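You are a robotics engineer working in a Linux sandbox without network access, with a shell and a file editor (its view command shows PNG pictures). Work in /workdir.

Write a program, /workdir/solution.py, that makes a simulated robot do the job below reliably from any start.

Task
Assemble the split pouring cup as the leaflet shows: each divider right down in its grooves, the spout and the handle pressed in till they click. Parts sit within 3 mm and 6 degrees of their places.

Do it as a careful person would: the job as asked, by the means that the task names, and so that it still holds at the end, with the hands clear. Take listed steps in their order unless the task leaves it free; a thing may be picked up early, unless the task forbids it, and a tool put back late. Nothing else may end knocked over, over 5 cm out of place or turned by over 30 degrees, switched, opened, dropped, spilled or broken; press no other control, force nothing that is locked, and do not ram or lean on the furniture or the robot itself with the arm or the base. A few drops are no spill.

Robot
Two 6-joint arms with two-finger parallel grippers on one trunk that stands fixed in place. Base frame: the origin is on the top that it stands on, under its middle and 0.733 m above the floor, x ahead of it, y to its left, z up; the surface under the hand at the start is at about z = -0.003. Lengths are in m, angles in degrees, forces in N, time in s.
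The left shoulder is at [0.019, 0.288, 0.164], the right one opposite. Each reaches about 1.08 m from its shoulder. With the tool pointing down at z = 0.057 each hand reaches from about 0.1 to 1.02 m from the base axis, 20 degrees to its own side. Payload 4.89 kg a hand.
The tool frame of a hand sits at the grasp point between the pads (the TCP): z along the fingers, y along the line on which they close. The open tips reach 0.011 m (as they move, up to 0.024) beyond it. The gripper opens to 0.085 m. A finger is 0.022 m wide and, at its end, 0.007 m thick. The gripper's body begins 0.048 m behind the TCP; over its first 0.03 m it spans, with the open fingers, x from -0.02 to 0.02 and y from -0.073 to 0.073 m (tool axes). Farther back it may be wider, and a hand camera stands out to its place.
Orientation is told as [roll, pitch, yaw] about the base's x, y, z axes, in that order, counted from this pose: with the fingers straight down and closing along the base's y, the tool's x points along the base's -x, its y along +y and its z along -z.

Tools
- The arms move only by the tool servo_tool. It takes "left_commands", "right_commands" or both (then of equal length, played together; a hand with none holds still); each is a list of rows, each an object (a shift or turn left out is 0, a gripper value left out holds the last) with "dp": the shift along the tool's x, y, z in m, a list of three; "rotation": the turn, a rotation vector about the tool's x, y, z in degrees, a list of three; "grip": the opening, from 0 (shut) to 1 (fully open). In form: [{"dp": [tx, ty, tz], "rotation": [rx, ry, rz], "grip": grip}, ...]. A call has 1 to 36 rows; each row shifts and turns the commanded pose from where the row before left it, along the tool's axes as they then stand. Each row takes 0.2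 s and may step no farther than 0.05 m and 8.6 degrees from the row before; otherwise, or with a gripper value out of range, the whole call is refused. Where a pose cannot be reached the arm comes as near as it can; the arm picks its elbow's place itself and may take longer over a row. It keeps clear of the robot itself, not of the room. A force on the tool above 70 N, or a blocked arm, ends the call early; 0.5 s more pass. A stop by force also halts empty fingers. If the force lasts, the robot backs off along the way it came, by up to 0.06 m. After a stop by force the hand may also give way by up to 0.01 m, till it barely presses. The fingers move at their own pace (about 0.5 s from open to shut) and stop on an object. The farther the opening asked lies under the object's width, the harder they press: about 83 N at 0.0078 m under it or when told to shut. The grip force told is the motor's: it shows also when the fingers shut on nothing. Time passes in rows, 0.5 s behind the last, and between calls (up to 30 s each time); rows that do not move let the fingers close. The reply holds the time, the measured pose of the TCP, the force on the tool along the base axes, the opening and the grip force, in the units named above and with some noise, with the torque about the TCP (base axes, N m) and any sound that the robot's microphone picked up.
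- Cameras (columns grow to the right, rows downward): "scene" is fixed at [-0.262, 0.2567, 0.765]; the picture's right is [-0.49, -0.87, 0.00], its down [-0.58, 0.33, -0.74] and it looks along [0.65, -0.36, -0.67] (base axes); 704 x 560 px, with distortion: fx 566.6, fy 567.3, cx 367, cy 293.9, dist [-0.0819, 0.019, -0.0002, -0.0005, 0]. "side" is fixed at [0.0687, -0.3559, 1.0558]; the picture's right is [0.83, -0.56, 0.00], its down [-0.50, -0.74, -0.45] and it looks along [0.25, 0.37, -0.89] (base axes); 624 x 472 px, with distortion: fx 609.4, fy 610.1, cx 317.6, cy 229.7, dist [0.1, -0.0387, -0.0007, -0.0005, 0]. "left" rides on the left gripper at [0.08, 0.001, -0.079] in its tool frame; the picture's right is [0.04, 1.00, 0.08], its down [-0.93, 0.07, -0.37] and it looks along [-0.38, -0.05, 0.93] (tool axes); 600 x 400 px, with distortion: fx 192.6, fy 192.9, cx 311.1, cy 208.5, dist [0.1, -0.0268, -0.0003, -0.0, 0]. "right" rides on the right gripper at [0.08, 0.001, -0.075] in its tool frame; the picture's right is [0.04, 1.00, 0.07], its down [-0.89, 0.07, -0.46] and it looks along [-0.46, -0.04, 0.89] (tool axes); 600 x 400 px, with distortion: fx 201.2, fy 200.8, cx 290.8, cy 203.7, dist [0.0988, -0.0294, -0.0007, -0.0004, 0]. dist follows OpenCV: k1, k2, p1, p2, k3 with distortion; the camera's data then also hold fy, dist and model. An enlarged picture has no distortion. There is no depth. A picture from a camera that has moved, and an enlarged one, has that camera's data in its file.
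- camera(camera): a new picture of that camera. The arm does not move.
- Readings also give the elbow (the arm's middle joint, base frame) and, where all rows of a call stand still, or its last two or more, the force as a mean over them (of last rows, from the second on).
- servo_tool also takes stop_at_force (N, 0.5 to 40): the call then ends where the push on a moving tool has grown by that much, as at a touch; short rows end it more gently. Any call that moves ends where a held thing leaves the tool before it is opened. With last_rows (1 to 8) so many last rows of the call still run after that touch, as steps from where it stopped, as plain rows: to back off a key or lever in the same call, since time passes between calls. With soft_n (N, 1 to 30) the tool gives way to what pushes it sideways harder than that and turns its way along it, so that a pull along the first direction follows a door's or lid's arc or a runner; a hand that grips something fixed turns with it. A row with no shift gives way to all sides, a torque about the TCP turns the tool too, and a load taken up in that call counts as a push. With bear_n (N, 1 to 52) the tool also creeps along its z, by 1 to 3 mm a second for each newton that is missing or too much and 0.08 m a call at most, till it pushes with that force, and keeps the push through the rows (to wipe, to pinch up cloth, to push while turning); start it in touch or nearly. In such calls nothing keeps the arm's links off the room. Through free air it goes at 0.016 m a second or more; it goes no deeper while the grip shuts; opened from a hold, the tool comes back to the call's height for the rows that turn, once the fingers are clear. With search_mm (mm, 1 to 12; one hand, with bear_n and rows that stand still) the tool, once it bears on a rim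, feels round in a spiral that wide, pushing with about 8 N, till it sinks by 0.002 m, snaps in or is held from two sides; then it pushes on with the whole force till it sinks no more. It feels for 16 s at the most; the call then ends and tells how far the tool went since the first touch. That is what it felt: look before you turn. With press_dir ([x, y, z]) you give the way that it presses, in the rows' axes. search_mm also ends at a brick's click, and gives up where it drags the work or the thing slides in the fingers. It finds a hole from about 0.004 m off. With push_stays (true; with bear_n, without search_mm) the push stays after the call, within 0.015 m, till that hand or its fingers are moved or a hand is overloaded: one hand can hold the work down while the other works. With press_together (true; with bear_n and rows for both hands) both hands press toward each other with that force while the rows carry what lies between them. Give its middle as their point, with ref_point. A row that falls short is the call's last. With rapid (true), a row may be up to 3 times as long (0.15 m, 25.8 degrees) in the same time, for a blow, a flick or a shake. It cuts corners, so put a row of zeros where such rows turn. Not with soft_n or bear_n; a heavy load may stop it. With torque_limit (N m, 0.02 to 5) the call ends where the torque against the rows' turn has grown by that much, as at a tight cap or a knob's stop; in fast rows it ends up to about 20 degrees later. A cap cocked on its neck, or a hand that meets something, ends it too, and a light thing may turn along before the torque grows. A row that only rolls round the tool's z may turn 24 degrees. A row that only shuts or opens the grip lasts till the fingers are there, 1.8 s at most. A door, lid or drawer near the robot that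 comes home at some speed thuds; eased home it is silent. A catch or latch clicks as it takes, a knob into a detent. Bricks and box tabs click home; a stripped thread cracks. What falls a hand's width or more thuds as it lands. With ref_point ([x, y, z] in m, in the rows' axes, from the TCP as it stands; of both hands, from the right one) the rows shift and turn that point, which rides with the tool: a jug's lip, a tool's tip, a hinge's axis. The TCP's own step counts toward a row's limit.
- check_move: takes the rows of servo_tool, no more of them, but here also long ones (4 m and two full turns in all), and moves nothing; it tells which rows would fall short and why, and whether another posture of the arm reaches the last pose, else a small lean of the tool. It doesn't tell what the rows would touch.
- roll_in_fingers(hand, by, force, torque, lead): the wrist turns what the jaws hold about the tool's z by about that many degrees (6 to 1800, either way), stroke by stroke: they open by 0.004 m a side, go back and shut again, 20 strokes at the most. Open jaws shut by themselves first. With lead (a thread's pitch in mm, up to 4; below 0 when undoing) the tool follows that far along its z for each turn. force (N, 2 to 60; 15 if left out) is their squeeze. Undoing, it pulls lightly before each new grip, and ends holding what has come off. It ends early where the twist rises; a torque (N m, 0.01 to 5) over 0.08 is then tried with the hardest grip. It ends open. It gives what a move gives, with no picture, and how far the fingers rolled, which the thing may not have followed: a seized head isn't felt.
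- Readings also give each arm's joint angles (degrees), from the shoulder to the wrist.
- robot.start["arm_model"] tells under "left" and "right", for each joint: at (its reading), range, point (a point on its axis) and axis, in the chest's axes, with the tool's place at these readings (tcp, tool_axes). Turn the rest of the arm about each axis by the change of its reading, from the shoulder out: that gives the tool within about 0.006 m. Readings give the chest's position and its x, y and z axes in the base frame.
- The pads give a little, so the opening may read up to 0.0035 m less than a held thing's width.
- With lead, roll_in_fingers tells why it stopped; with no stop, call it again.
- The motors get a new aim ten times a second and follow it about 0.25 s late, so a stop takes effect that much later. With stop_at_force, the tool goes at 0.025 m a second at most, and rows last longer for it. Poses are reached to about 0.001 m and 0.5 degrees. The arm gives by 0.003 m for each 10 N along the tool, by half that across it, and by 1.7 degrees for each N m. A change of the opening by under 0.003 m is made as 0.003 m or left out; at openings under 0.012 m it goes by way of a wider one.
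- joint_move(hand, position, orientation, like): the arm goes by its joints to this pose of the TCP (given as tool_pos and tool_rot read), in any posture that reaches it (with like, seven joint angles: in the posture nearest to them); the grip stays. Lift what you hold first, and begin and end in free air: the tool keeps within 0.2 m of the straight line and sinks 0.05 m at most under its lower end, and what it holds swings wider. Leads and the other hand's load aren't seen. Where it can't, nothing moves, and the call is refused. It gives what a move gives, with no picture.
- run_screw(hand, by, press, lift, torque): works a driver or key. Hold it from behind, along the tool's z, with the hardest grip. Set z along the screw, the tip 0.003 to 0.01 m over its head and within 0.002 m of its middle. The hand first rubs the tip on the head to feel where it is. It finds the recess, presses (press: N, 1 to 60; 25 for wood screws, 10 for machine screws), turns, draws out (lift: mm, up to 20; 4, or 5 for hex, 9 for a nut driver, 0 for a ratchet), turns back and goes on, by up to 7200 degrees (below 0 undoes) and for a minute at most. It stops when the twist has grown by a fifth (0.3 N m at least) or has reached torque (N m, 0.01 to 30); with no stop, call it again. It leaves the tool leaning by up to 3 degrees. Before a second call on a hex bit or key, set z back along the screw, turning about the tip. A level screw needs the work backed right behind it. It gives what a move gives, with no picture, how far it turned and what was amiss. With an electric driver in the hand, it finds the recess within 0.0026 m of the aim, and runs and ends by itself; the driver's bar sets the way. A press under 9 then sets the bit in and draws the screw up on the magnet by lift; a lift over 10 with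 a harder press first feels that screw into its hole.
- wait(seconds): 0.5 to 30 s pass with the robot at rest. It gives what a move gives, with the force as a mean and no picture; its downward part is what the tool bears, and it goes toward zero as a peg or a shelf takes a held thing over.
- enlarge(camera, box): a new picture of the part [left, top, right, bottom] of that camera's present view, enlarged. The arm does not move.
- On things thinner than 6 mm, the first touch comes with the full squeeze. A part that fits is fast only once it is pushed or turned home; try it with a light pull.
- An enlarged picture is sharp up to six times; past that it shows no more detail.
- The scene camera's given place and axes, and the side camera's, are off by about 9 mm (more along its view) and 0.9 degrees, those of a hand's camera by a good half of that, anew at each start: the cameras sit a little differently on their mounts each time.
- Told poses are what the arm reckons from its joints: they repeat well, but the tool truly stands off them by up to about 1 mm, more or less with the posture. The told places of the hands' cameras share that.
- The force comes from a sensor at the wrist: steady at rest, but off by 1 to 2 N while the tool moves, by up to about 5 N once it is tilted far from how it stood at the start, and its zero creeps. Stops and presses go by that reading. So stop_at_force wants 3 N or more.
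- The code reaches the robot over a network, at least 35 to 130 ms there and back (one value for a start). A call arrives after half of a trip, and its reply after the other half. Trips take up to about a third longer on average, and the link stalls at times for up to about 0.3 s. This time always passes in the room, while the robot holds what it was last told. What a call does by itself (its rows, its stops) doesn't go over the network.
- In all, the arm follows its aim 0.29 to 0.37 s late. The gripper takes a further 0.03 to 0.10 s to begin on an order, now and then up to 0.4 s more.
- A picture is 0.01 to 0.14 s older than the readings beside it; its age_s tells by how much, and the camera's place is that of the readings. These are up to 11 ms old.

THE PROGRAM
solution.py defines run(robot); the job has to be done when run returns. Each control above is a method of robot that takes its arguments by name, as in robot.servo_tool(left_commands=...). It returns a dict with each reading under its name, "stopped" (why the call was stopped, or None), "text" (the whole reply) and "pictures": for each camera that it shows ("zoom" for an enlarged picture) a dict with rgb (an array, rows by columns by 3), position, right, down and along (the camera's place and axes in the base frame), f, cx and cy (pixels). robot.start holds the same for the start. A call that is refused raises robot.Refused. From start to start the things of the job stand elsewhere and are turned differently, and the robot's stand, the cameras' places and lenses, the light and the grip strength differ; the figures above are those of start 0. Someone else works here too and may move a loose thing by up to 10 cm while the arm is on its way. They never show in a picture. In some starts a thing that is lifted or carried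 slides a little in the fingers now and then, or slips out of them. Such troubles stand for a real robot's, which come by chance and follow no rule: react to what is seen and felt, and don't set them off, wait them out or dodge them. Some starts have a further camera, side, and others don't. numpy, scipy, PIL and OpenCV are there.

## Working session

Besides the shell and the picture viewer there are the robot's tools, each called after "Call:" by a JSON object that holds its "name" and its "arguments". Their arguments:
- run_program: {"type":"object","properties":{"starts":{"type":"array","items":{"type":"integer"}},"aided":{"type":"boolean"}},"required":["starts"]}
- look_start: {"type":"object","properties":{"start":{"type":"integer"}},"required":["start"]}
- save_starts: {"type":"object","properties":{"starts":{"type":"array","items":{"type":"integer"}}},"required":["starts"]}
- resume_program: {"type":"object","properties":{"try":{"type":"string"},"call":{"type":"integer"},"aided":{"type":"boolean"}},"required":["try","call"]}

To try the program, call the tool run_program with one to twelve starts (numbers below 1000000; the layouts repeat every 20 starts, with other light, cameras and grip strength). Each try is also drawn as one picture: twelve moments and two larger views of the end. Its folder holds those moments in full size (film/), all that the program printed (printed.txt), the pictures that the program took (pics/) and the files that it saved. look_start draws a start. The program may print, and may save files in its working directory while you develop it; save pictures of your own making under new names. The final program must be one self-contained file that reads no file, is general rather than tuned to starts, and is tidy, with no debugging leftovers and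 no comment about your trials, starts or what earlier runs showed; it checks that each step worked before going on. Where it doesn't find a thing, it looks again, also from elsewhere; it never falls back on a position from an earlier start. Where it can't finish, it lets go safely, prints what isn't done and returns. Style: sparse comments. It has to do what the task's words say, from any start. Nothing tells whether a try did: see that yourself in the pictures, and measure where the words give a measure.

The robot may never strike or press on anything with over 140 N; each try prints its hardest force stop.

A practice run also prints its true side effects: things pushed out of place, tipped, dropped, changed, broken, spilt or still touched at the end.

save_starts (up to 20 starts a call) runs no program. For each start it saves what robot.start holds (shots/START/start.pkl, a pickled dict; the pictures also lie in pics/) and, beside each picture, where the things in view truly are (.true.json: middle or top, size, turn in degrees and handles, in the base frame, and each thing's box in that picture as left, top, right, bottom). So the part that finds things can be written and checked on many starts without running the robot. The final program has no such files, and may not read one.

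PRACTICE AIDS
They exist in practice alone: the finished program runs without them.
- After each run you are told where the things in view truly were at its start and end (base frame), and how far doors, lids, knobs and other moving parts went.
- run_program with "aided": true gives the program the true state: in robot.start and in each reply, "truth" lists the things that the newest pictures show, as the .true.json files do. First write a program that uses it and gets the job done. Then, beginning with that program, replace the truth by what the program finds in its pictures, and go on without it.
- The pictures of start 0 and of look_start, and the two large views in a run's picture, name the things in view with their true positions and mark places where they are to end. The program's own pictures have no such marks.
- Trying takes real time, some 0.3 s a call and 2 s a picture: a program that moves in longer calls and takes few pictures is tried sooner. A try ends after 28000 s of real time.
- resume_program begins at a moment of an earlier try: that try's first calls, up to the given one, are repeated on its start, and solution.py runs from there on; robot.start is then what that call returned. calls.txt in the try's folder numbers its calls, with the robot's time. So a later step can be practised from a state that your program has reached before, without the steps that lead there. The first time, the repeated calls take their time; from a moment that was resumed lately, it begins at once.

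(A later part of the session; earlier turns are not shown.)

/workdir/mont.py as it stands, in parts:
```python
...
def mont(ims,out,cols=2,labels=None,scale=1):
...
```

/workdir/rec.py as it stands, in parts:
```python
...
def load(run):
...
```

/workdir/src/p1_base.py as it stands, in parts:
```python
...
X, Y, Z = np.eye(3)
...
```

```bash
cd /workdir && cat src/p3_view.py
```

```text
# ---------------------------------------------------------------- pictures

def camera_pose(picture):
    frame = pose(1000 * np.asarray(picture["position"]))
    axes = np.stack([picture["right"], picture["down"], picture["along"]], 1)
    frame[:3, :3] = Rotation.from_matrix(axes).as_matrix()
    return frame


def sample(image, pixels):
    return map_coordinates(image, [pixels[..., 1], pixels[..., 0]], order=1, cval=np.nan)


class View:
    """An enlarged picture of a hand camera."""

    def __init__(self, picture, hand):
        self.hand = hand
        self.told = camera_pose(picture)
        self.f = picture["f"]
        self.centre = np.array([picture["cx"], picture["cy"]]) - 0.5
        self.rgb = cv2.GaussianBlur(np.asarray(picture["rgb"], np.float32), (0, 0), 0.8)
        self.size = np.array(self.rgb.shape[1::-1])
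        self.grey = self.rgb.mean(2)
        self.tints = {}

    @property
    def pose(self):
        return pose(self.hand.offset) @ self.told @ self.hand.camera_error

    def project(self, points):
        local = place(inv(self.pose), points)
        return self.f * local[..., :2] / np.maximum(local[..., 2:], 5) + self.centre

    def pixel_size(self, points):
        return place(inv(self.pose), points)[..., 2] / self.f

    def at_height(self, pixels, z):
        frame = self.pose
        flat = (np.asarray(pixels, float) - self.centre) / self.f
        rays = flat @ frame[:3, :2].T + frame[:3, 2]
        return frame[:3, 3] + rays * (z - frame[2, 3]) / np.minimum(rays[..., 2:], -0.05)


def peaks(scores, steps):
    """For each row: where it peaks, to a fraction of a step, and how high (0 if it has no peak)."""
    scores = np.nan_to_num(scores)
    rows, best = np.arange(len(scores)), scores[:, 1:-1].argmax(1) + 1
    before, top, after = (scores[rows, best + i] for i in (-1, 0, 1))
    fraction = np.clip((after - before) / np.maximum(2 * top - before - after, 1e-9) / 2, -0.5, 0.5)
    return steps[best] + fraction * (steps[1] - steps[0]), np.where(top >= np.maximum(before, after), top, 0)


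class Edges:
    """Points of a model, matched with the edges that one view shows for them."""

    def __init__(self, view, points, pixels, normals, found):
        self.view, self.sought = view, len(found)
        self.points, self.pixels, self.normals = points[found], pixels[found], normals[found]

    def gaps(self, frame, scale=1.0):
        points = place(frame, scale * self.points)
        return ((self.view.project(points) - self.pixels) * self.normals).sum(1) * self.view.pixel_size(points)

    def share(self, frame, scale=1.0):
        """The share of the sought points that lie on an edge."""
        return (np.abs(self.gaps(frame, scale)) < 0.6).sum() / max(self.sought, 20)


def soften(gaps, width):
    """Residuals whose squares add up to a loss that shrugs off outliers."""
    return np.sign(gaps) * width * np.sqrt(np.log1p((gaps / width) ** 2))


def draw(image, pixel_sets):
    for pixels in pixel_sets:
        corners = np.clip(8 * pixels, -30000, 30000).astype(np.int32)
        cv2.fillConvexPoly(image, cv2.convexHull(corners), 1, shift=3)
    return image


def cover(view, pieces, margin=4):
    """The mask of what these pieces may hide."""
    mask = draw(np.zeros(view.grey.shape, np.uint8), [view.project(piece) for piece in pieces])
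    return cv2.dilate(mask, np.ones((2 * margin + 1,) * 2, np.uint8)).astype(np.float32)


# ---------------------------------------------------------------- seeing the cup

def find_ring(view, middle, reach, step):
    """The best thin bright ring of about the rim's size, level with middle: (score up to 1, centre, radius)."""
    kernel_half = int(60 / step)
    half = int(reach / step) + kernel_half
    xs, ys = np.meshgrid(*[np.arange(-half, half + 1) * step] * 2)
    pixels = view.project(middle + np.stack([xs, ys, 0 * xs], -1)).astype(np.float32)
    flat = cv2.remap(np.log(view.rgb.min(2) + 30), pixels, None, cv2.INTER_LINEAR, borderMode=cv2.BORDER_REPLICATE)
    ridge = cv2.GaussianBlur(flat, (0, 0), 0.6 / step) - cv2.GaussianBlur(flat, (0, 0), 2.5 / step)
    ridge = np.clip(ridge / 0.04, -1, 1)
    inner = slice(half - kernel_half, half + kernel_half + 1)
    distance = np.hypot(xs, ys)[inner, inner]
    rings = []
    for radius in np.arange(41, 59, step / 2):
        kernel = (np.abs(distance - radius) < 0.9).astype(np.float32)
        _, score, _, at = cv2.minMaxLoc(cv2.matchTemplate(ridge, kernel / kernel.sum(), cv2.TM_CCORR))
        rings.append((score, middle + np.append(np.array(at) - half + kernel_half, 0) * step, radius))
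    return max(rings, key=lambda ring: ring[0])


def cup_normals(view, frame, scale):
    pixels = view.project(place(frame, scale * CUP_POINTS))
    along, inward = (view.project(place(frame, scale * CUP_POINTS + 0.1 * way)) - pixels
                     for way in (np.cross(CUP_INWARD, Z), CUP_INWARD))
    normals = unit(along[:, ::-1] * (1, -1))
    return pixels, normals * np.sign((normals * inward).sum(1, keepdims=True))


def match_cup(view, frame, scale, reach, hidden=None):
    pixels, normals = cup_normals(view, frame, scale)
    reach = max(reach / view.pixel_size(frame[:3, 3]), 1.5)
    steps = np.arange(-reach - 1, reach + 1.01, 0.5)
    profiles = sample(view.grey, pixels[:, None] + steps[:, None] * normals[:, None])
    offsets, strength = peaks(profiles[:, 2:] - profiles[:, :-2], steps[1:-1])
    seen = np.isfinite(profiles).all(1)
    if hidden is not None:
        seen &= sample(hidden, pixels) == 0
    pixels = pixels + offsets[:, None] * normals
    return Edges(view, CUP_POINTS[seen], pixels[seen], normals[seen], strength[seen] > 2.5)


def find_cup_yaw(views, rings):
    """The turn at which the outlines of the two unlike sockets fit best."""
    sockets = CUP_POINTS[:, 2] < 0

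    def contrast(yaw):
        total = 0
        for view, (_, centre, radius) in zip(views, rings):
            inside, outside = (sample(view.grey, view.project(place(
                pose(centre, yaw * Z), radius / (RIM_OUT + RIM_IN) * 2 * (CUP_POINTS + way * CUP_INWARD)[sockets])))
                for way in (0.9, -0.9))
            total += np.nansum(np.clip(inside - outside, -12, 12))
        return total

    return max(np.arange(-180, 180, 0.5), key=contrast)


def fit_cup(views, frame, scale, reaches, masks=None):
    """Shifts and turns the upright cup onto its edges: (pose, the matched edges of each view)."""
    for reach in reaches:
        matches = [match_cup(view, frame, scale, reach, mask)
                   for view, mask in zip(views, masks or [None] * len(views))]

        def residuals(x):
            trial = frame @ pose(x[:3], x[3] * Z)
            return np.concatenate([soften(m.gaps(trial, scale), reach / 5) for m in matches] + [0.05 * x])

        x = least_squares(residuals, np.zeros(4), max_nfev=20).x
        frame = frame @ pose(x[:3], x[3] * Z)
    return frame, matches


def calibrate(hands, views, rings):
    """Fits the cup together with the errors of both hands and their cameras: (pose, scale, share of edges met)."""
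    yaw = find_cup_yaw(views, rings)
    matches = [fit_cup([view], pose(centre, yaw * Z), 2 * radius / (RIM_OUT + RIM_IN), (1.5, 0.8))[1][0]
               for view, (_, centre, radius) in zip(views, rings)]

    def unpack(x):
        for hand, error in zip(hands, (x[:6], x[6:12])):
            hand.camera_error, hand.offset = pose(error[:3], error[3:]), hand.side * x[12:15]
        return pose(x[15:18], x[18] * Z), x[19] / 100

    def residuals(x):
        frame, scale = unpack(x)
        spread = np.array([5, 5, 5, 0.5, 0.5, 0.5] * 2 + [0.5] * 3)
        return np.concatenate([soften(m.gaps(frame, scale), 0.3) for m in matches] + [x[:15] / spread])

    x = np.concatenate([np.zeros(15), np.mean([ring[1] for ring in rings], 0), [yaw, 100]])
    x = least_squares(lambda x: np.concatenate([m.gaps(*unpack(x)) for m in matches] + [x[:15] / 5]), x).x
    for _ in range(2):
        x = least_squares(residuals, x, max_nfev=30).x
        frame, scale = unpack(x)
        matches = [match_cup(view, frame, scale, 0.8) for view in views]
    return frame, scale, np.mean([m.share(frame, scale) for m in matches])
```

```bash
cd /workdir && cat src/p5_robot.py src/p6_job.py src/dev.py ex5.py rec.py mont.py tl.py
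```

```text
# ---------------------------------------------------------------- the robot

class Hand:
    def __init__(self, rig, name, side):
        self.rig, self.name, self.side = rig, name, side
        self.offset, self.camera_error = np.zeros(3), np.eye(4)
        self.lens = rig.robot.camera(camera=name)["pictures"][name]
        self.mount = inv(self.told) @ camera_pose(self.lens)
        self.aim = self.told

    def reading(self, what):
        return np.array(self.rig.readings[f"{self.name}_{what}"], float)

    @property
    def told(self):
        frame = pose(1000 * self.reading("tool_pos"))
        frame[:3, :3] = Rotation.from_euler("xyz", self.reading("tool_rot"), degrees=True).as_matrix()
        return frame @ DOWN

    @property
    def pose(self):
        return pose(self.offset) @ self.told

    @property
    def opening(self):
        return 1000 * float(self.reading("gripper_width"))

    @property
    def force(self):
        return self.reading("force")

    @property
    def fingers(self):
        return placed(self.pose, gripper_shape(self.opening))

    def yaw_and_lean(self, frame):
        """Splits a tool pose into a yaw within the wrist's range and the lean that follows it."""
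        upright = frame @ DOWN
        yaw = heading((upright[0, 0] + upright[1, 1], upright[1, 0] - upright[0, 1]))
        yaw = wrap(yaw + 40 * self.side) - 40 * self.side
        return yaw, turn_of(pose(turn=-yaw * Z) @ upright)

    def route(self, goals, step):
        """The told poses, one a row, that lead through the goals."""
        route = [self.aim]
        for goal in goals:
            start, goal = route[-1], pose(-self.offset) @ goal
            (yaw0, lean0), (yaw1, lean1) = self.yaw_and_lean(start), self.yaw_and_lean(goal)
            way = goal[:3, 3] - start[:3, 3]
            for count in itertools.count(int(max(norm(way) / step, abs(yaw1 - yaw0) / 8.4)) + 1):
                leg = [pose(start[:3, 3] + t * way, (yaw0 + t * (yaw1 - yaw0)) * Z)
                       @ pose(turn=lean0 + t * (lean1 - lean0)) @ DOWN for t in np.linspace(0, 1, count + 1)]
                if all(norm(turn_of(inv(a) @ b)) < 8.5 for a, b in zip(leg, leg[1:])):
                    break
            route += leg[1:]
        return route

    def move(self, *goals, **options):
        return self.rig.move({self: goals}, **options)

    def settle(self, goal):
        """Goes to the goal and works off what the arm falls short of it."""
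        self.move(goal, step=15)
        for _ in range(3):
            error = inv(self.aim) @ self.told
            if norm(error[:3, 3]) < 0.7 and norm(turn_of(error)) < 0.3:
                return
            self.aim = self.aim @ pose(0.7 * error[:3, 3], 0.7 * turn_of(error))
            self.move(goal)

    def grip(self, opening):
        self.rig.servo(**{f"{self.name}_commands": [{"grip": float(np.clip(opening / 85, 0, 1))}, {}, {}]})

    def looking_from(self, point, yaw, pitch=0):
        """The tool pose that puts the camera at this point."""
        frame = tool_pose(point, yaw, pitch)
        return frame @ pose(-self.mount[:3, 3])

    def look(self, points=None, margin=0):
        """An enlarged view of the points with a margin round them, or the camera's whole view."""
        size = np.array(np.shape(self.lens["rgb"])[1::-1])
        low, high = np.zeros(2), size
        if points is not None:
            local = place(inv(self.pose @ self.mount @ self.camera_error), points)
            local = np.vstack([local + margin * way for way in (X, -X, Y, -Y)])
            flat = np.clip(local[:, :2] / np.maximum(local[:, 2:], 20), -1.6, 1.6)
            square = np.minimum((flat ** 2).sum(1, keepdims=True), 3)
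            k1, k2 = self.lens.get("dist", (0, 0))[:2]
            pixels = self.lens["f"] * flat * (1 + k1 * square + k2 * square ** 2) + (self.lens["cx"], self.lens["cy"])
            low = np.clip(pixels.min(0), 0, size - 60)
            high = np.clip(pixels.max(0), low + 60, size)
        reply = self.rig.robot.enlarge(camera=self.name, box=[int(v) for v in (*low, *high)])
        return View(reply["pictures"]["zoom"], self)


def rows_along(route):
    steps = [inv(a) @ b for a, b in zip(route, route[1:])]
    return [{"dp": (step[:3, 3] / 1000).tolist(), "rotation": turn_of(step).tolist()} for step in steps]


class Rig:
    def __init__(self, robot):
        self.robot, self.readings = robot, robot.wait(seconds=0.5)
        self.hands = Hand(self, "left", 1), Hand(self, "right", -1)

    def other(self, hand):
        return self.hands[hand is self.hands[0]]

    def servo(self, **arguments):
        self.readings = self.robot.servo_tool(**arguments)
        return self.readings["stopped"]

    def move(self, goals, step=45, opening=None, touch=None):
        """Takes each hand through its goals. With touch it feels its way, and tells whether it met that force."""
        routes = {hand: hand.route(way, step) for hand, way in goals.items()}
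        count = max(len(route) for route in routes.values()) + 1
        routes = {hand: route + route[-1:] * (count - len(route)) for hand, route in routes.items()}
        for first in range(0, count - 1, 36):
            arguments = {"stop_at_force": touch} if touch else {}
            for hand, route in routes.items():
                leg = route[first:first + 37]
                arguments[f"{hand.name}_commands"] = rows = rows_along(leg)
                if opening is not None:
                    rows[0]["grip"] = float(np.clip(opening / 85, 0, 1))
            stopped = self.servo(**arguments)
            astray = False
            for hand, route in routes.items():
                hand.aim = route[first:first + 37][-1]
                error = inv(hand.aim) @ hand.told
                astray |= not touch and (norm(error[:3, 3]) > 6 or norm(turn_of(error)) > 3)
            if stopped or astray:
                for hand in routes:
                    hand.aim = hand.told
                if touch and "force" in stopped:
                    return True
                raise Trouble(stopped or "an arm fell short of its aim")
        return False


# ---------------------------------------------------------------- the job

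class Job:
    def __init__(self, robot):
        self.rig = Rig(robot)
        self.hands = self.rig.hands
        self.cup, self.scale, self.yaw = None, 1.0, 0.0

    def rest_pose(self, hand, middle):
        return tool_pose((380, middle[1] / 2 + hand.side * 330, 330), 0)

    def spot_cup(self):
        """Looks down on the table, from one place after another, for the cup's rim."""
        self.rig.move({hand: [pose(max(345 - hand.pose[2, 3], 0) * Z) @ hand.pose] for hand in self.hands}, opening=85)
        for x, y in ((340, 170), (280, 260), (390, 200)):
            self.rig.move({hand: [hand.looking_from((x, hand.side * y, 435), 0, 15)] for hand in self.hands})
            rings = []
            for hand in self.hands:
                middle = np.array([x, hand.side * (y - 110), BOARD_THICKNESS + CUP_HEIGHT])
                rings.append(find_ring(hand.look([middle], 200), middle, 200, 1.0))
            rings.sort(key=lambda ring: -ring[0])
            log('rings', rings)
            yield from (centre for score, centre, _ in rings if score > 0.5)

    def survey_cup(self):
        """Views the cup from all sides with both hands, which also calibrates their cameras."""
        for middle in self.spot_cup():
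            views, rings = [], []
            for hand in self.hands:
                other = self.rig.other(hand)
                other.move(self.rest_pose(other, middle))
                for yaw, pitch, back, height in ((0, 22, 10, 200), (60, 0, 60, 150), (0, -22, 110, 125),
                                                 (-90, 0, 80, 160), (-140, -25, 180, 170)):
                    yaw *= hand.side
                    hand.move(hand.looking_from(middle - back * toward(yaw) + height * Z, yaw, pitch))
                    view = hand.look(middle + 70 * toward(np.arange(0, 360, 30)), 12 if views else 25)
                    ring = find_ring(view, middle, 30, 0.5)
                    log('ring', ring)
                    if ring[0] > 0.55:
                        middle = middle if views else ring[1]
                        views.append(view)
                        rings.append(ring)
            if all(sum(view.hand is hand for view in views) >= 4 for hand in self.hands):
                self.cup, self.scale, share = calibrate(self.hands, views, rings)
                self.yaw = wrap(2 * heading(self.cup[:3, 0])) / 2
                log('cup', self.cup[:3, 3], heading(self.cup[:3, 0]), self.scale, share, self.hands[0].offset)
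                if share > 0.55:
                    return
        raise Trouble("the cup wasn't found")


import pickle as _pickle, time as _time
np.set_printoptions(precision=2, suppress=True, linewidth=200, legacy='1.25')
_clock = [0]
def log(*a):
    with open('log.txt', 'a') as f:
        print(f'[{_clock[0]}]', *[round(float(x), 3) if isinstance(x, (float, np.floating)) else x for x in a], file=f)
class Recorder:
    def __init__(self, robot):
        self.robot, self.start, self.Refused = robot, robot.start, robot.Refused
        self.file = open('record.pkl', 'wb'); self.dump('start', {}, dict(robot.start, pictures={}))
    def dump(self, name, kw, reply):
        reply = dict(reply, pictures={c: dict(p, rgb=cv2.imencode('.png', p['rgb'])[1]) for c, p in reply.get('pictures', {}).items()})
        _pickle.dump((name, kw, reply), self.file); self.file.flush()
    def __getattr__(self, name):
        def call(**kw):
            reply = getattr(self.robot, name)(**kw); _clock[0] += 1
            self.dump(name, kw, reply)
            extra = [l for l in reply['text'].split('\n') if not l.startswith(('left', 'right', 'chest', 'time_s', 'taken')) and 'cx and cy' not in l and 'in reach' not in l and 'as much as was asked' not in l and 'mean' not in l]
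            if extra: log('   >>', reply.get('time_s'), extra)
            return reply
        return call
def run(robot):
    T=robot.start['truth']
    job=Job(Recorder(robot)); job.survey_cup(); rig=job.rig; c=job.cup[:3,3]; B=pose(c,job.yaw*Z)
    job.hands[1].move(job.rest_pose(job.hands[1],c))
    for x,y in((-20,140),(-60,330)):
        rig.move({h:[h.looking_from(place(B,(x,h.side*y,300)),job.yaw,15)] for h in job.hands})
        for h in job.hands: h.look()
    for names in (('wide divider','medium divider'),('cup spout','cup handle'),('narrow divider','narrow divider')):
        P={}
        for h,n in zip(job.hands[::-1],names):
            P[h]=max([1000*np.array(t['centre']) for t in T if t['name']==n],key=lambda p:p[1]*h.side)
        for dy in(-75,75):
            rig.move({h:[h.looking_from(P[h]+B[:3,:3]@(-50,dy,185),job.yaw,0)] for h in job.hands})
            for h in job.hands: h.look([P[h]],70)
import pickle,cv2,numpy as np,glob
def load(run):
    out=[]
    with open(glob.glob(f'runs/{run}/record.pkl')[0],'rb') as f:
        while True:
            try: n,kw,r=pickle.load(f)
            except EOFError: break
            for p in r['pictures'].values(): p['rgb']=cv2.imdecode(p['rgb'],1)
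            out.append((n,kw,r))
    return out
import sys,cv2,numpy as np
def mont(ims,out,cols=2,labels=None,scale=1):
    ims=[cv2.imread(i) if isinstance(i,str) else i for i in ims]
    if scale!=1: ims=[cv2.resize(i,None,fx=scale,fy=scale,interpolation=cv2.INTER_AREA if scale<1 else cv2.INTER_CUBIC) for i in ims]
    H=max(i.shape[0] for i in ims);W=max(i.shape[1] for i in ims)
    rows=-(-len(ims)//cols)
    o=np.zeros((rows*H,cols*W,3),np.uint8)
    for k,i in enumerate(ims):
        y,x=k//cols*H,k%cols*W
        o[y:y+i.shape[0],x:x+i.shape[1]]=i
        if labels: cv2.putText(o,labels[k],(x+4,y+16),0,0.5,(255,0,255),1)
    cv2.imwrite(out,o)
if __name__=='__main__':
    a=sys.argv[2].split(',')
    mont(sys.argv[3:],sys.argv[1],int(a[0]),[s.split('/')[-1][:-4] for s in sys.argv[3:]],float(a[1]) if len(a)>1 else 1)
import json,glob,pickle
def truth(s):
    T={}
    out=[]
    for f in sorted(glob.glob(f'shots/{s}/pics/*.true.json')):
        for t in json.load(open(f))['things']:
            k=(t['name'],tuple(t.get('centre',t.get('top',[]))))
            if k not in T: T[k]=t
    return list(T.values())
if __name__=='__main__':
  for s in range(20):
    d=pickle.load(open(f'shots/{s}/start.pkl','rb'))
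    print('---',s,list(d['pictures']),d['left_tool_pos'],d['right_tool_pos'],d['pictures']['scene']['position'])
    for t in sorted(truth(s),key=lambda t:t['name']):
        print('  ',t['name'],t.get('centre'),t['size'],t['yaw'],t['tilt'],t['foot_top_z'])
```

```bash
cd /workdir && cat room2.py; python3 -c "
import pickle,json
d=pickle.load(open('shots/15/start.pkl','rb'))
print(json.dumps(d['arm_model']['right']))
print([k for k in d])
print(d['chest position'] if 'chest position' in d else None)
"; ls shots/15/pics
```

```text
import pickle,numpy as np,cv2,sys
from base import *; from tl import truth
def ik(side,p,R):
    z=R[:,2]; W=p-142*z; S=np.array([60,side*420,164.]); d=W-S
    r=np.hypot(*d[:2]); a=np.arctan2(d[1],d[0])+side*np.arcsin(133.3/r)
    f=np.array([np.cos(a),np.sin(a),0]); n=np.cross([0,0,1],f)
    ax=np.cross(z,n); ax/=np.linalg.norm(ax)
    w=d-100*ax; u,v=w@f,w[2]; L=np.hypot(u,v)
    t=np.arctan2(v,u)+np.arccos(np.clip((425**2+L*L-392**2)/(2*425*L),-1,1))
    return S+425*(np.cos(t)*f+[0,0,np.sin(t)])-side*7*n,L
print(ik(-1,np.array([193.8,-142.4,152.5]),R0))
for s in range(20):
    d=pickle.load(open(f'shots/{s}/start.pkl','rb')); T=truth(s); t=[t for t in T if 'pouring' in t['name']][0]; l=[t for t in T if 'leaflet' in t['name']][0]
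    yaw=t['yaw']+180; B=Rz(yaw); c=np.array(t['centre']); c[2]=l['foot_top_z'][0]
    ys=np.arange(-0.55,-0.9,-0.004); ws=[]
    for cam,p in d['pictures'].items():
        u,v=np.meshgrid(ys,np.arange(0.3,-0.3,-0.01)); P=c+u[...,None]*B[:,1]+v[...,None]*B[:,0]
        uv=project(p,P).astype(np.float32); q=P-p['position']; uv[np.linalg.norm(q,axis=2)>1.9*(q@p['along'])]=-9
        S=cv2.remap(cv2.cvtColor(p['rgb'],cv2.COLOR_RGB2HSV)[...,1].astype(np.float32),uv[...,0],uv[...,1],cv2.INTER_LINEAR,borderValue=np.nan)
        g=np.nansum(np.clip(S[:,:-4]-S[:,4:],-40,40),0); ws.append((g.max(),ys[g.argmax()+2]))
    wall=max(ws)[1]*1000; c*=1000; o=[]
    for t in sorted([t for t in T if ('div' in t['name'] or 'spout' in t['name']) and t['centre'][1]*1000<c[1]],key=lambda t:t['name']):
        p=np.array(t['centre'])*1000; p[2]=t['foot_top_z'][1]*1000+10
        cl=lambda R:min((ik(-1,p+[0,0,h],R)[0]-c)@B[:,1]-wall-50 for h in(0,100))
        o.append(f"{t['name'][:6]} {cl(R0):4.0f} lean{cl(rmat([0,25,yaw])):4.0f} L{ik(1,p+[0,0,100],R0)[1]:4.0f}")
    print(f'{s:2d} wall {wall:.0f} base {(np.array([60,-420,0])-c)@B[:,1]:.0f} |',' | '.join(o))
{"at": [20.9, 12.38, 0.0, 71.87, 84.05, 89.94, 21.0], "range": [[-170.0, 170.0], [-95.0, 112.0], [0.0, 0.0], [2.0, 164.0], [-66.0, 273.0], [-170.0, 170.0], [-175.0, 175.0]], "point": [[0.06, -0.42, 0.0], [0.0108, -0.2911, 0.0], [0.0108, -0.2911, 0.0], [0.1426, -0.3809, 0.4152], [0.507, -0.2418, 0.4544], [0.4617, -0.1232, 0.4544], [0.5547, -0.0875, 0.354]], "axis": [[0.0, 0.0, 1.0], [-0.3568, 0.9342, 0.0], [0.0, 0.0, 0.0], [-0.3568, 0.9342, 0.0], [0.3568, -0.9342, 0.0], [-0.9342, -0.3568, 0.0036], [-0.0037, -0.0004, -1.0]], "slides": [false, false, false, false, false, false, false], "tcp": [0.5542, -0.0876, 0.212], "tool_axes": [[-1.0, 0.0017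, 0.0037], [0.0017, 1.0, -0.0004], [-0.0037, -0.0004, -1.0]]}
['stopped', 'text', 'time_s', 'left_tool_pos', 'left_tool_rot', 'left_force', 'left_wrist_torque', 'left_gripper_width', 'left_grasp_force', 'left_joint angles', 'left_elbow', 'right_tool_pos', 'right_tool_rot', 'right_force', 'right_wrist_torque', 'right_gripper_width', 'right_grasp_force', 'right_joint angles', 'right_elbow', 'chest position', 'chest axes', 'pictures', 'arm_model']
[0.0001, -0.0, 0.1642]
000_left.json
000_left.png
000_left.true.json
000_right.json
000_right.png
000_right.true.json
000_scene.json
000_scene.png
000_scene.true.json
000_side.json
000_side.png
000_side.true.json
```

```bash
cd /workdir && python3 mont.py v/a.png 2 shots/15/pics/000_scene.png shots/15/pics/000_right.png shots/0/pics/000_scene.png shots/0/pics/000_right.png
```

```text
(no output)
```

View /workdir/v/a.png

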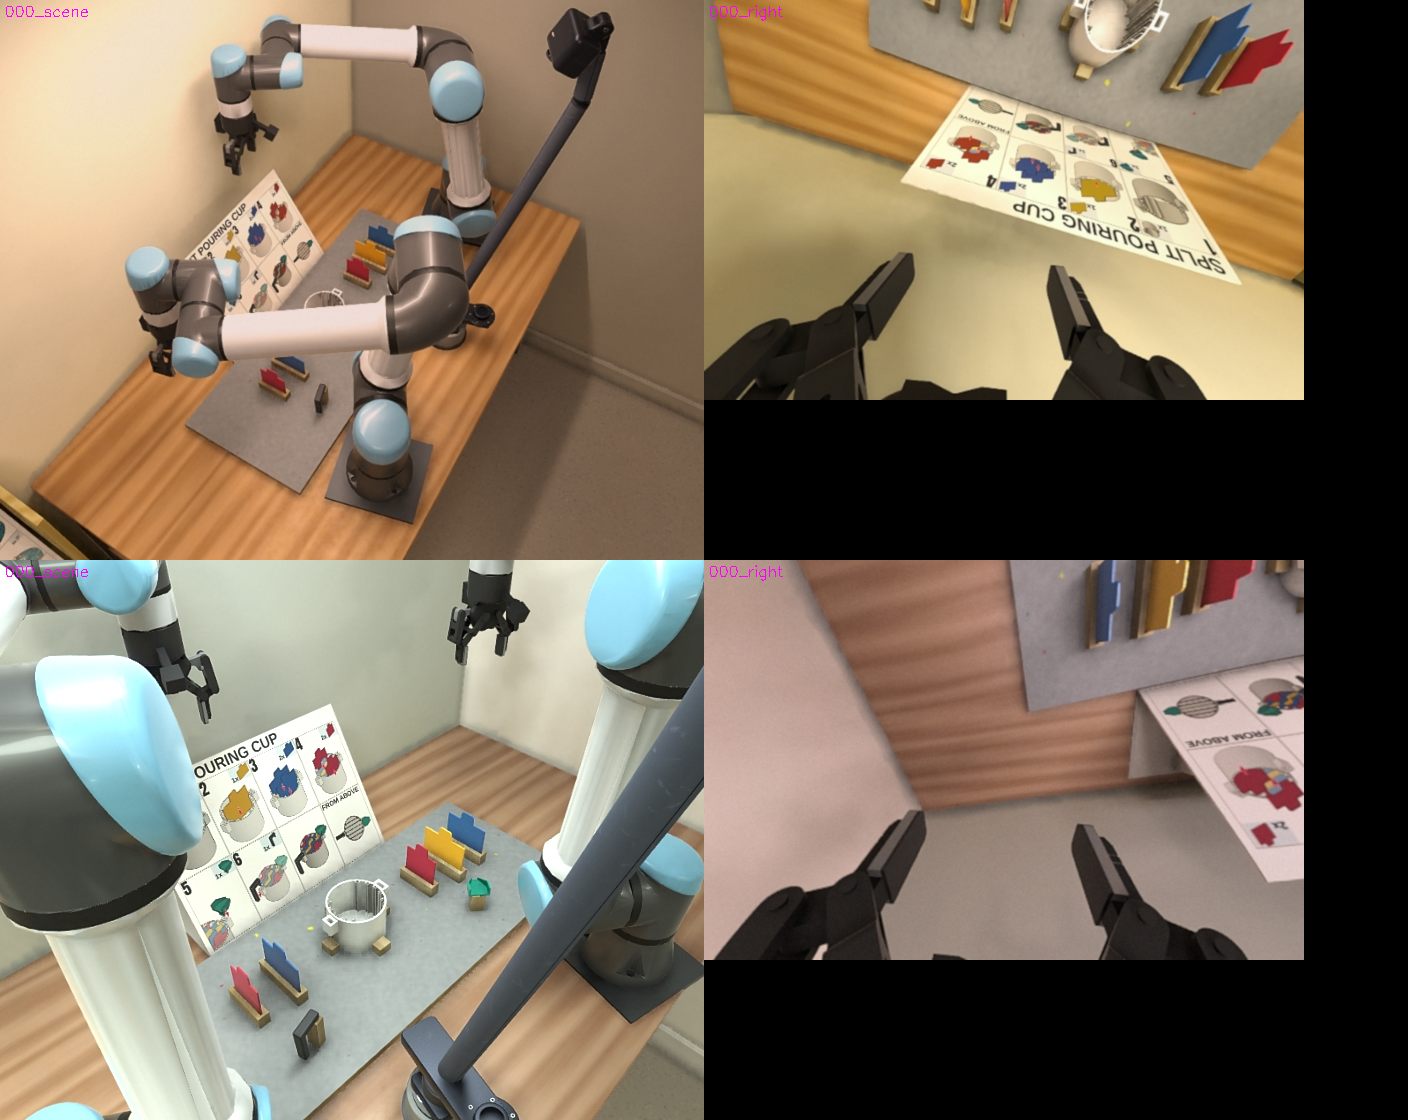

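```bash
cd /workdir && sed -i 's/W=p-142\*z/W=p-242.4*z/; s/ax=np.cross(z,n); ax/ax=np.cross(z,n); ax*=np.sign(ax@f); ax/' room2.py && python3 room2.py
```

```text
(array([ -87.51489457, -528.95040357,  547.46207823]), np.float64(291.4481635484664))
 0 wall -718 base -291 | cup sp  415 lean 391 L 656 | medium  422 lean 380 L 771 | narrow  385 lean 384 L 651 | wide d  403 lean 382 L 710
 1 wall -582 base -368 | cup sp  150 lean 164 L 635 | medium  188 lean 167 L 769 | narrow  157 lean 174 L 650 | wide d  172 lean 171 L 708
 2 wall -666 base -483 | cup sp   26 lean  89 L 546 | medium  109 lean 129 L 689 | narrow   91 lean 135 L 579 | wide d   84 lean 124 L 633
 3 wall -738 base -407 | cup sp  204 lean 255 L 606 | medium  296 lean 290 L 750 | narrow  250 lean 283 L 644 | wide d  263 lean 282 L 697
 4 wall -742 base -377 | cup sp  252 lean 294 L 648 | medium  355 lean 329 L 785 | narrow  279 lean 311 L 680 | wide d  308 lean 318 L 732
 5 wall -558 base -507 | cup sp -149 lean -87 L 517 | medium  -94 lean -37 L 658 | narrow  -79 lean -26 L 557 | wide d -106 lean -44 L 607
 6 wall -726 base -327 | cup sp  366 lean 358 L 653 | medium  387 lean 352 L 781 | narrow  349 lean 356 L 658 | wide d  367 lean 354 L 718
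 7 wall -702 base -334 | cup sp  320 lean 323 L 618 | medium  340 lean 317 L 736 | narrow  316 lean 327 L 621 | wide d  328 lean 323 L 678
 8 wall -722 base -440 | cup sp  165 lean 214 L 573 | medium  233 lean 237 L 725 | narrow  211 lean 245 L 619 | wide d  212 lean 236 L 671
 9 wall -706 base -355 | cup sp  296 lean 305 L 623 | medium  312 lean 297 L 752 | narrow  302 lean 315 L 636 | wide d  308 lean 306 L 693
10 wall -694 base -497 | cup sp  110 lean 151 L 531 | medium  141 lean 157 L 668 | narrow  156 lean 187 L 561 | wide d  141 lean 168 L 613
11 wall -726 base -314 | cup sp  374 lean 370 L 633 | medium  406 lean 368 L 760 | narrow  362 lean 368 L 641 | wide d  382 lean 367 L 700
12 wall -738 base -433 | cup sp  161 lean 219 L 597 | medium  265 lean 263 L 738 | narrow  214 lean 253 L 626 | wide d  224 lean 251 L 680
13 wall -706 base -452 | cup sp  127 lean 180 L 583 | medium  195 lean 207 L 720 | narrow  178 lean 215 L 620 | wide d  175 lean 205 L 669
14 wall -710 base -386 | cup sp  234 lean 266 L 600 | medium  289 lean 279 L 738 | narrow  262 lean 285 L 627 | wide d  272 lean 281 L 682
15 wall -702 base -541 | cup sp  -24 lean  19 L 478 | medium  -24 lean  49 L 618 | narrow   34 lean  82 L 518 | wide d  -10 lean  53 L 567
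16 wall -734 base -374 | cup sp  291 lean 311 L 612 | medium  324 lean 312 L 740 | narrow  307 lean 325 L 629 | wide d  314 lean 318 L 683
17 wall -746 base -521 | cup sp   81 lean 138 L 537 | medium  132 lean 166 L 684 | narrow  145 lean 188 L 583 | wide d  125 lean 169 L 632
18 wall -666 base -510 | cup sp  -40 lean  16 L 504 | medium    6 lean  65 L 655 | narrow   24 lean  77 L 556 | wide d   -4 lean  59 L 604
19 wall -734 base -525 | cup sp   17 lean  74 L 507 | medium   56 lean 116 L 652 | narrow   85 lean 135 L 552 | wide d   53 lean 114 L 600
```

```bash
cd /workdir && cat > t1.py <<'E'
from rec import load; from mont import mont; import cv2
ims=[];lab=[]
for r in ['008_start0','008_start1','008_start3','008_start12','008_start16','008_start30','008_start57','007_start5','007_start18']:
    R=load(r); Z=[x[2]['pictures']['zoom']['rgb'][...,::-1] for x in R if x[0]=='enlarge']
    print(r,len(Z))
    if len(Z)>=28:
        for i in (12,13,15): ims.append(Z[i].copy()); lab.append(f'{r} {i}')
mont(ims,'v/a.png',3,lab,0.75)
E
python3 t1.py
```

```text
008_start0 28
008_start1 28
008_start3 28
008_start12 28
008_start16 28
008_start30 28
008_start57 28
007_start5 28
007_start18 28
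```

View /workdir/v/a.png

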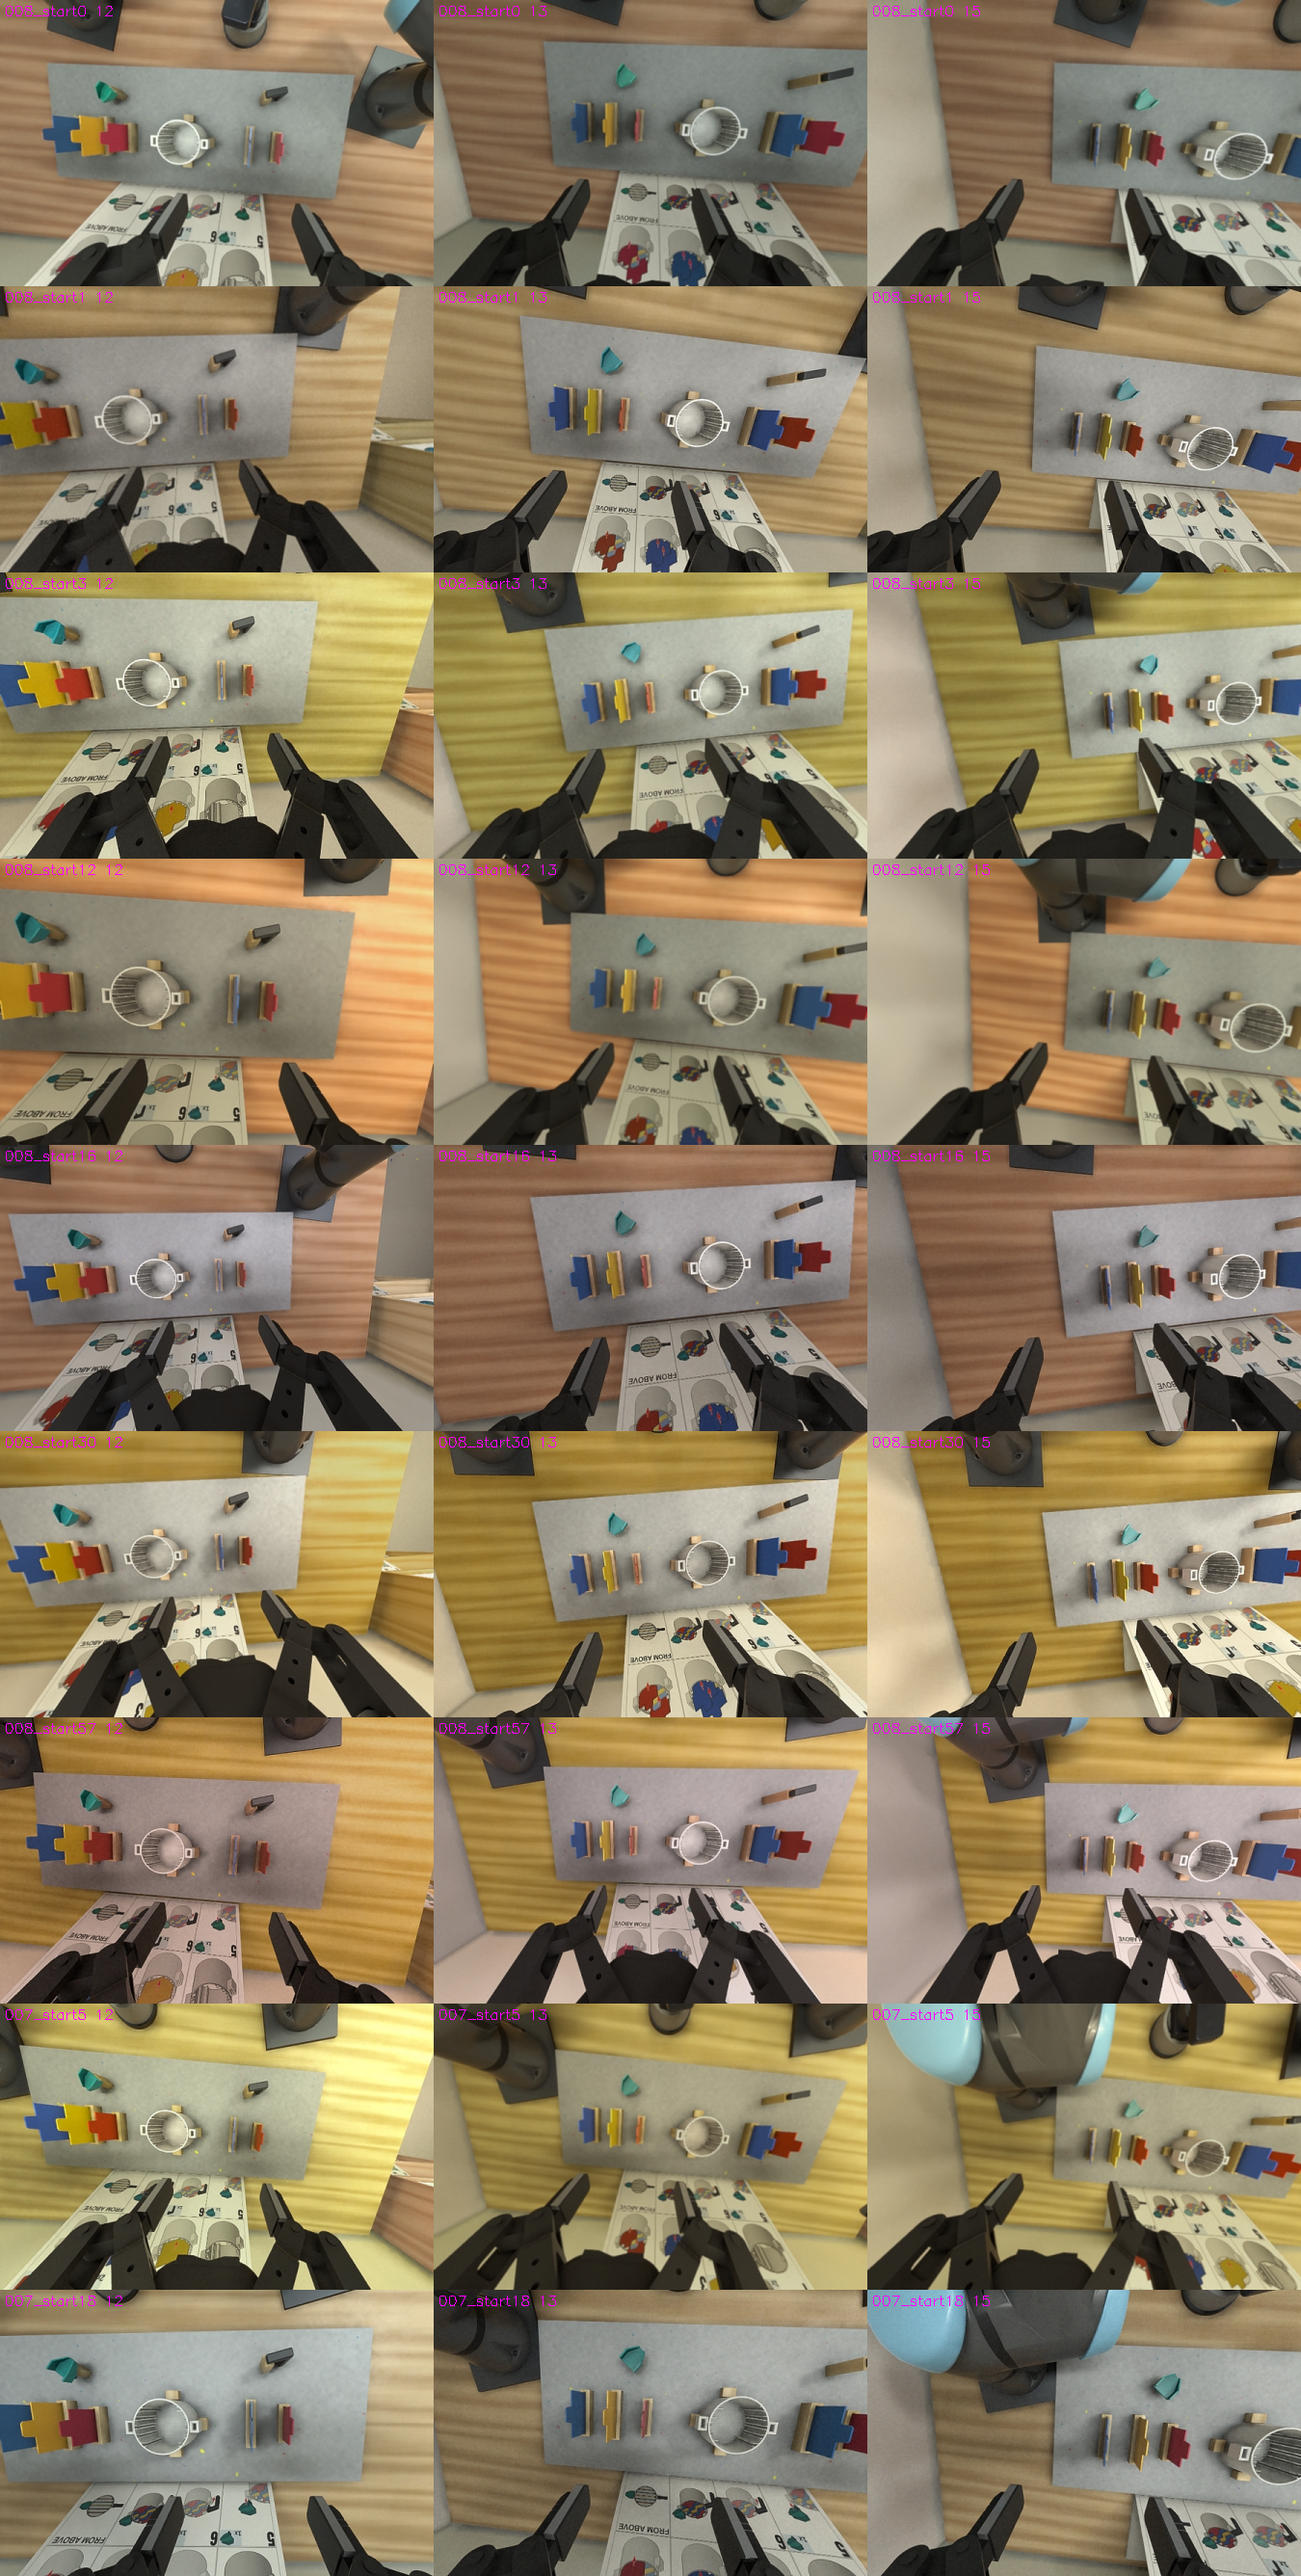

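```bash
cd /workdir && cat > t1.py <<'E'
from rec import load; from mont import mont; import cv2
ims=[];lab=[]
for r in ['008_start0','008_start12','008_start57','007_start5']:
    R=load(r); Z=[x[2]['pictures']['zoom']['rgb'][...,::-1] for x in R if x[0]=='enlarge']
    print([z.shape for z in Z[16:20]])
    for i in (16,17,19,20,22,21,23,25): ims.append(cv2.resize(Z[i],(300,300))); lab.append(f'{r} {i}')
mont(ims,'v/a.png',8,lab,0.7)
E
python3 t1.py
```

```text
[(396, 600, 3), (396, 600, 3), (396, 600, 3), (396, 600, 3)]
[(396, 600, 3), (396, 600, 3), (396, 600, 3), (396, 600, 3)]
[(396, 600, 3), (396, 600, 3), (396, 600, 3), (396, 600, 3)]
[(396, 600, 3), (396, 600, 3), (396, 600, 3), (396, 600, 3)]
```

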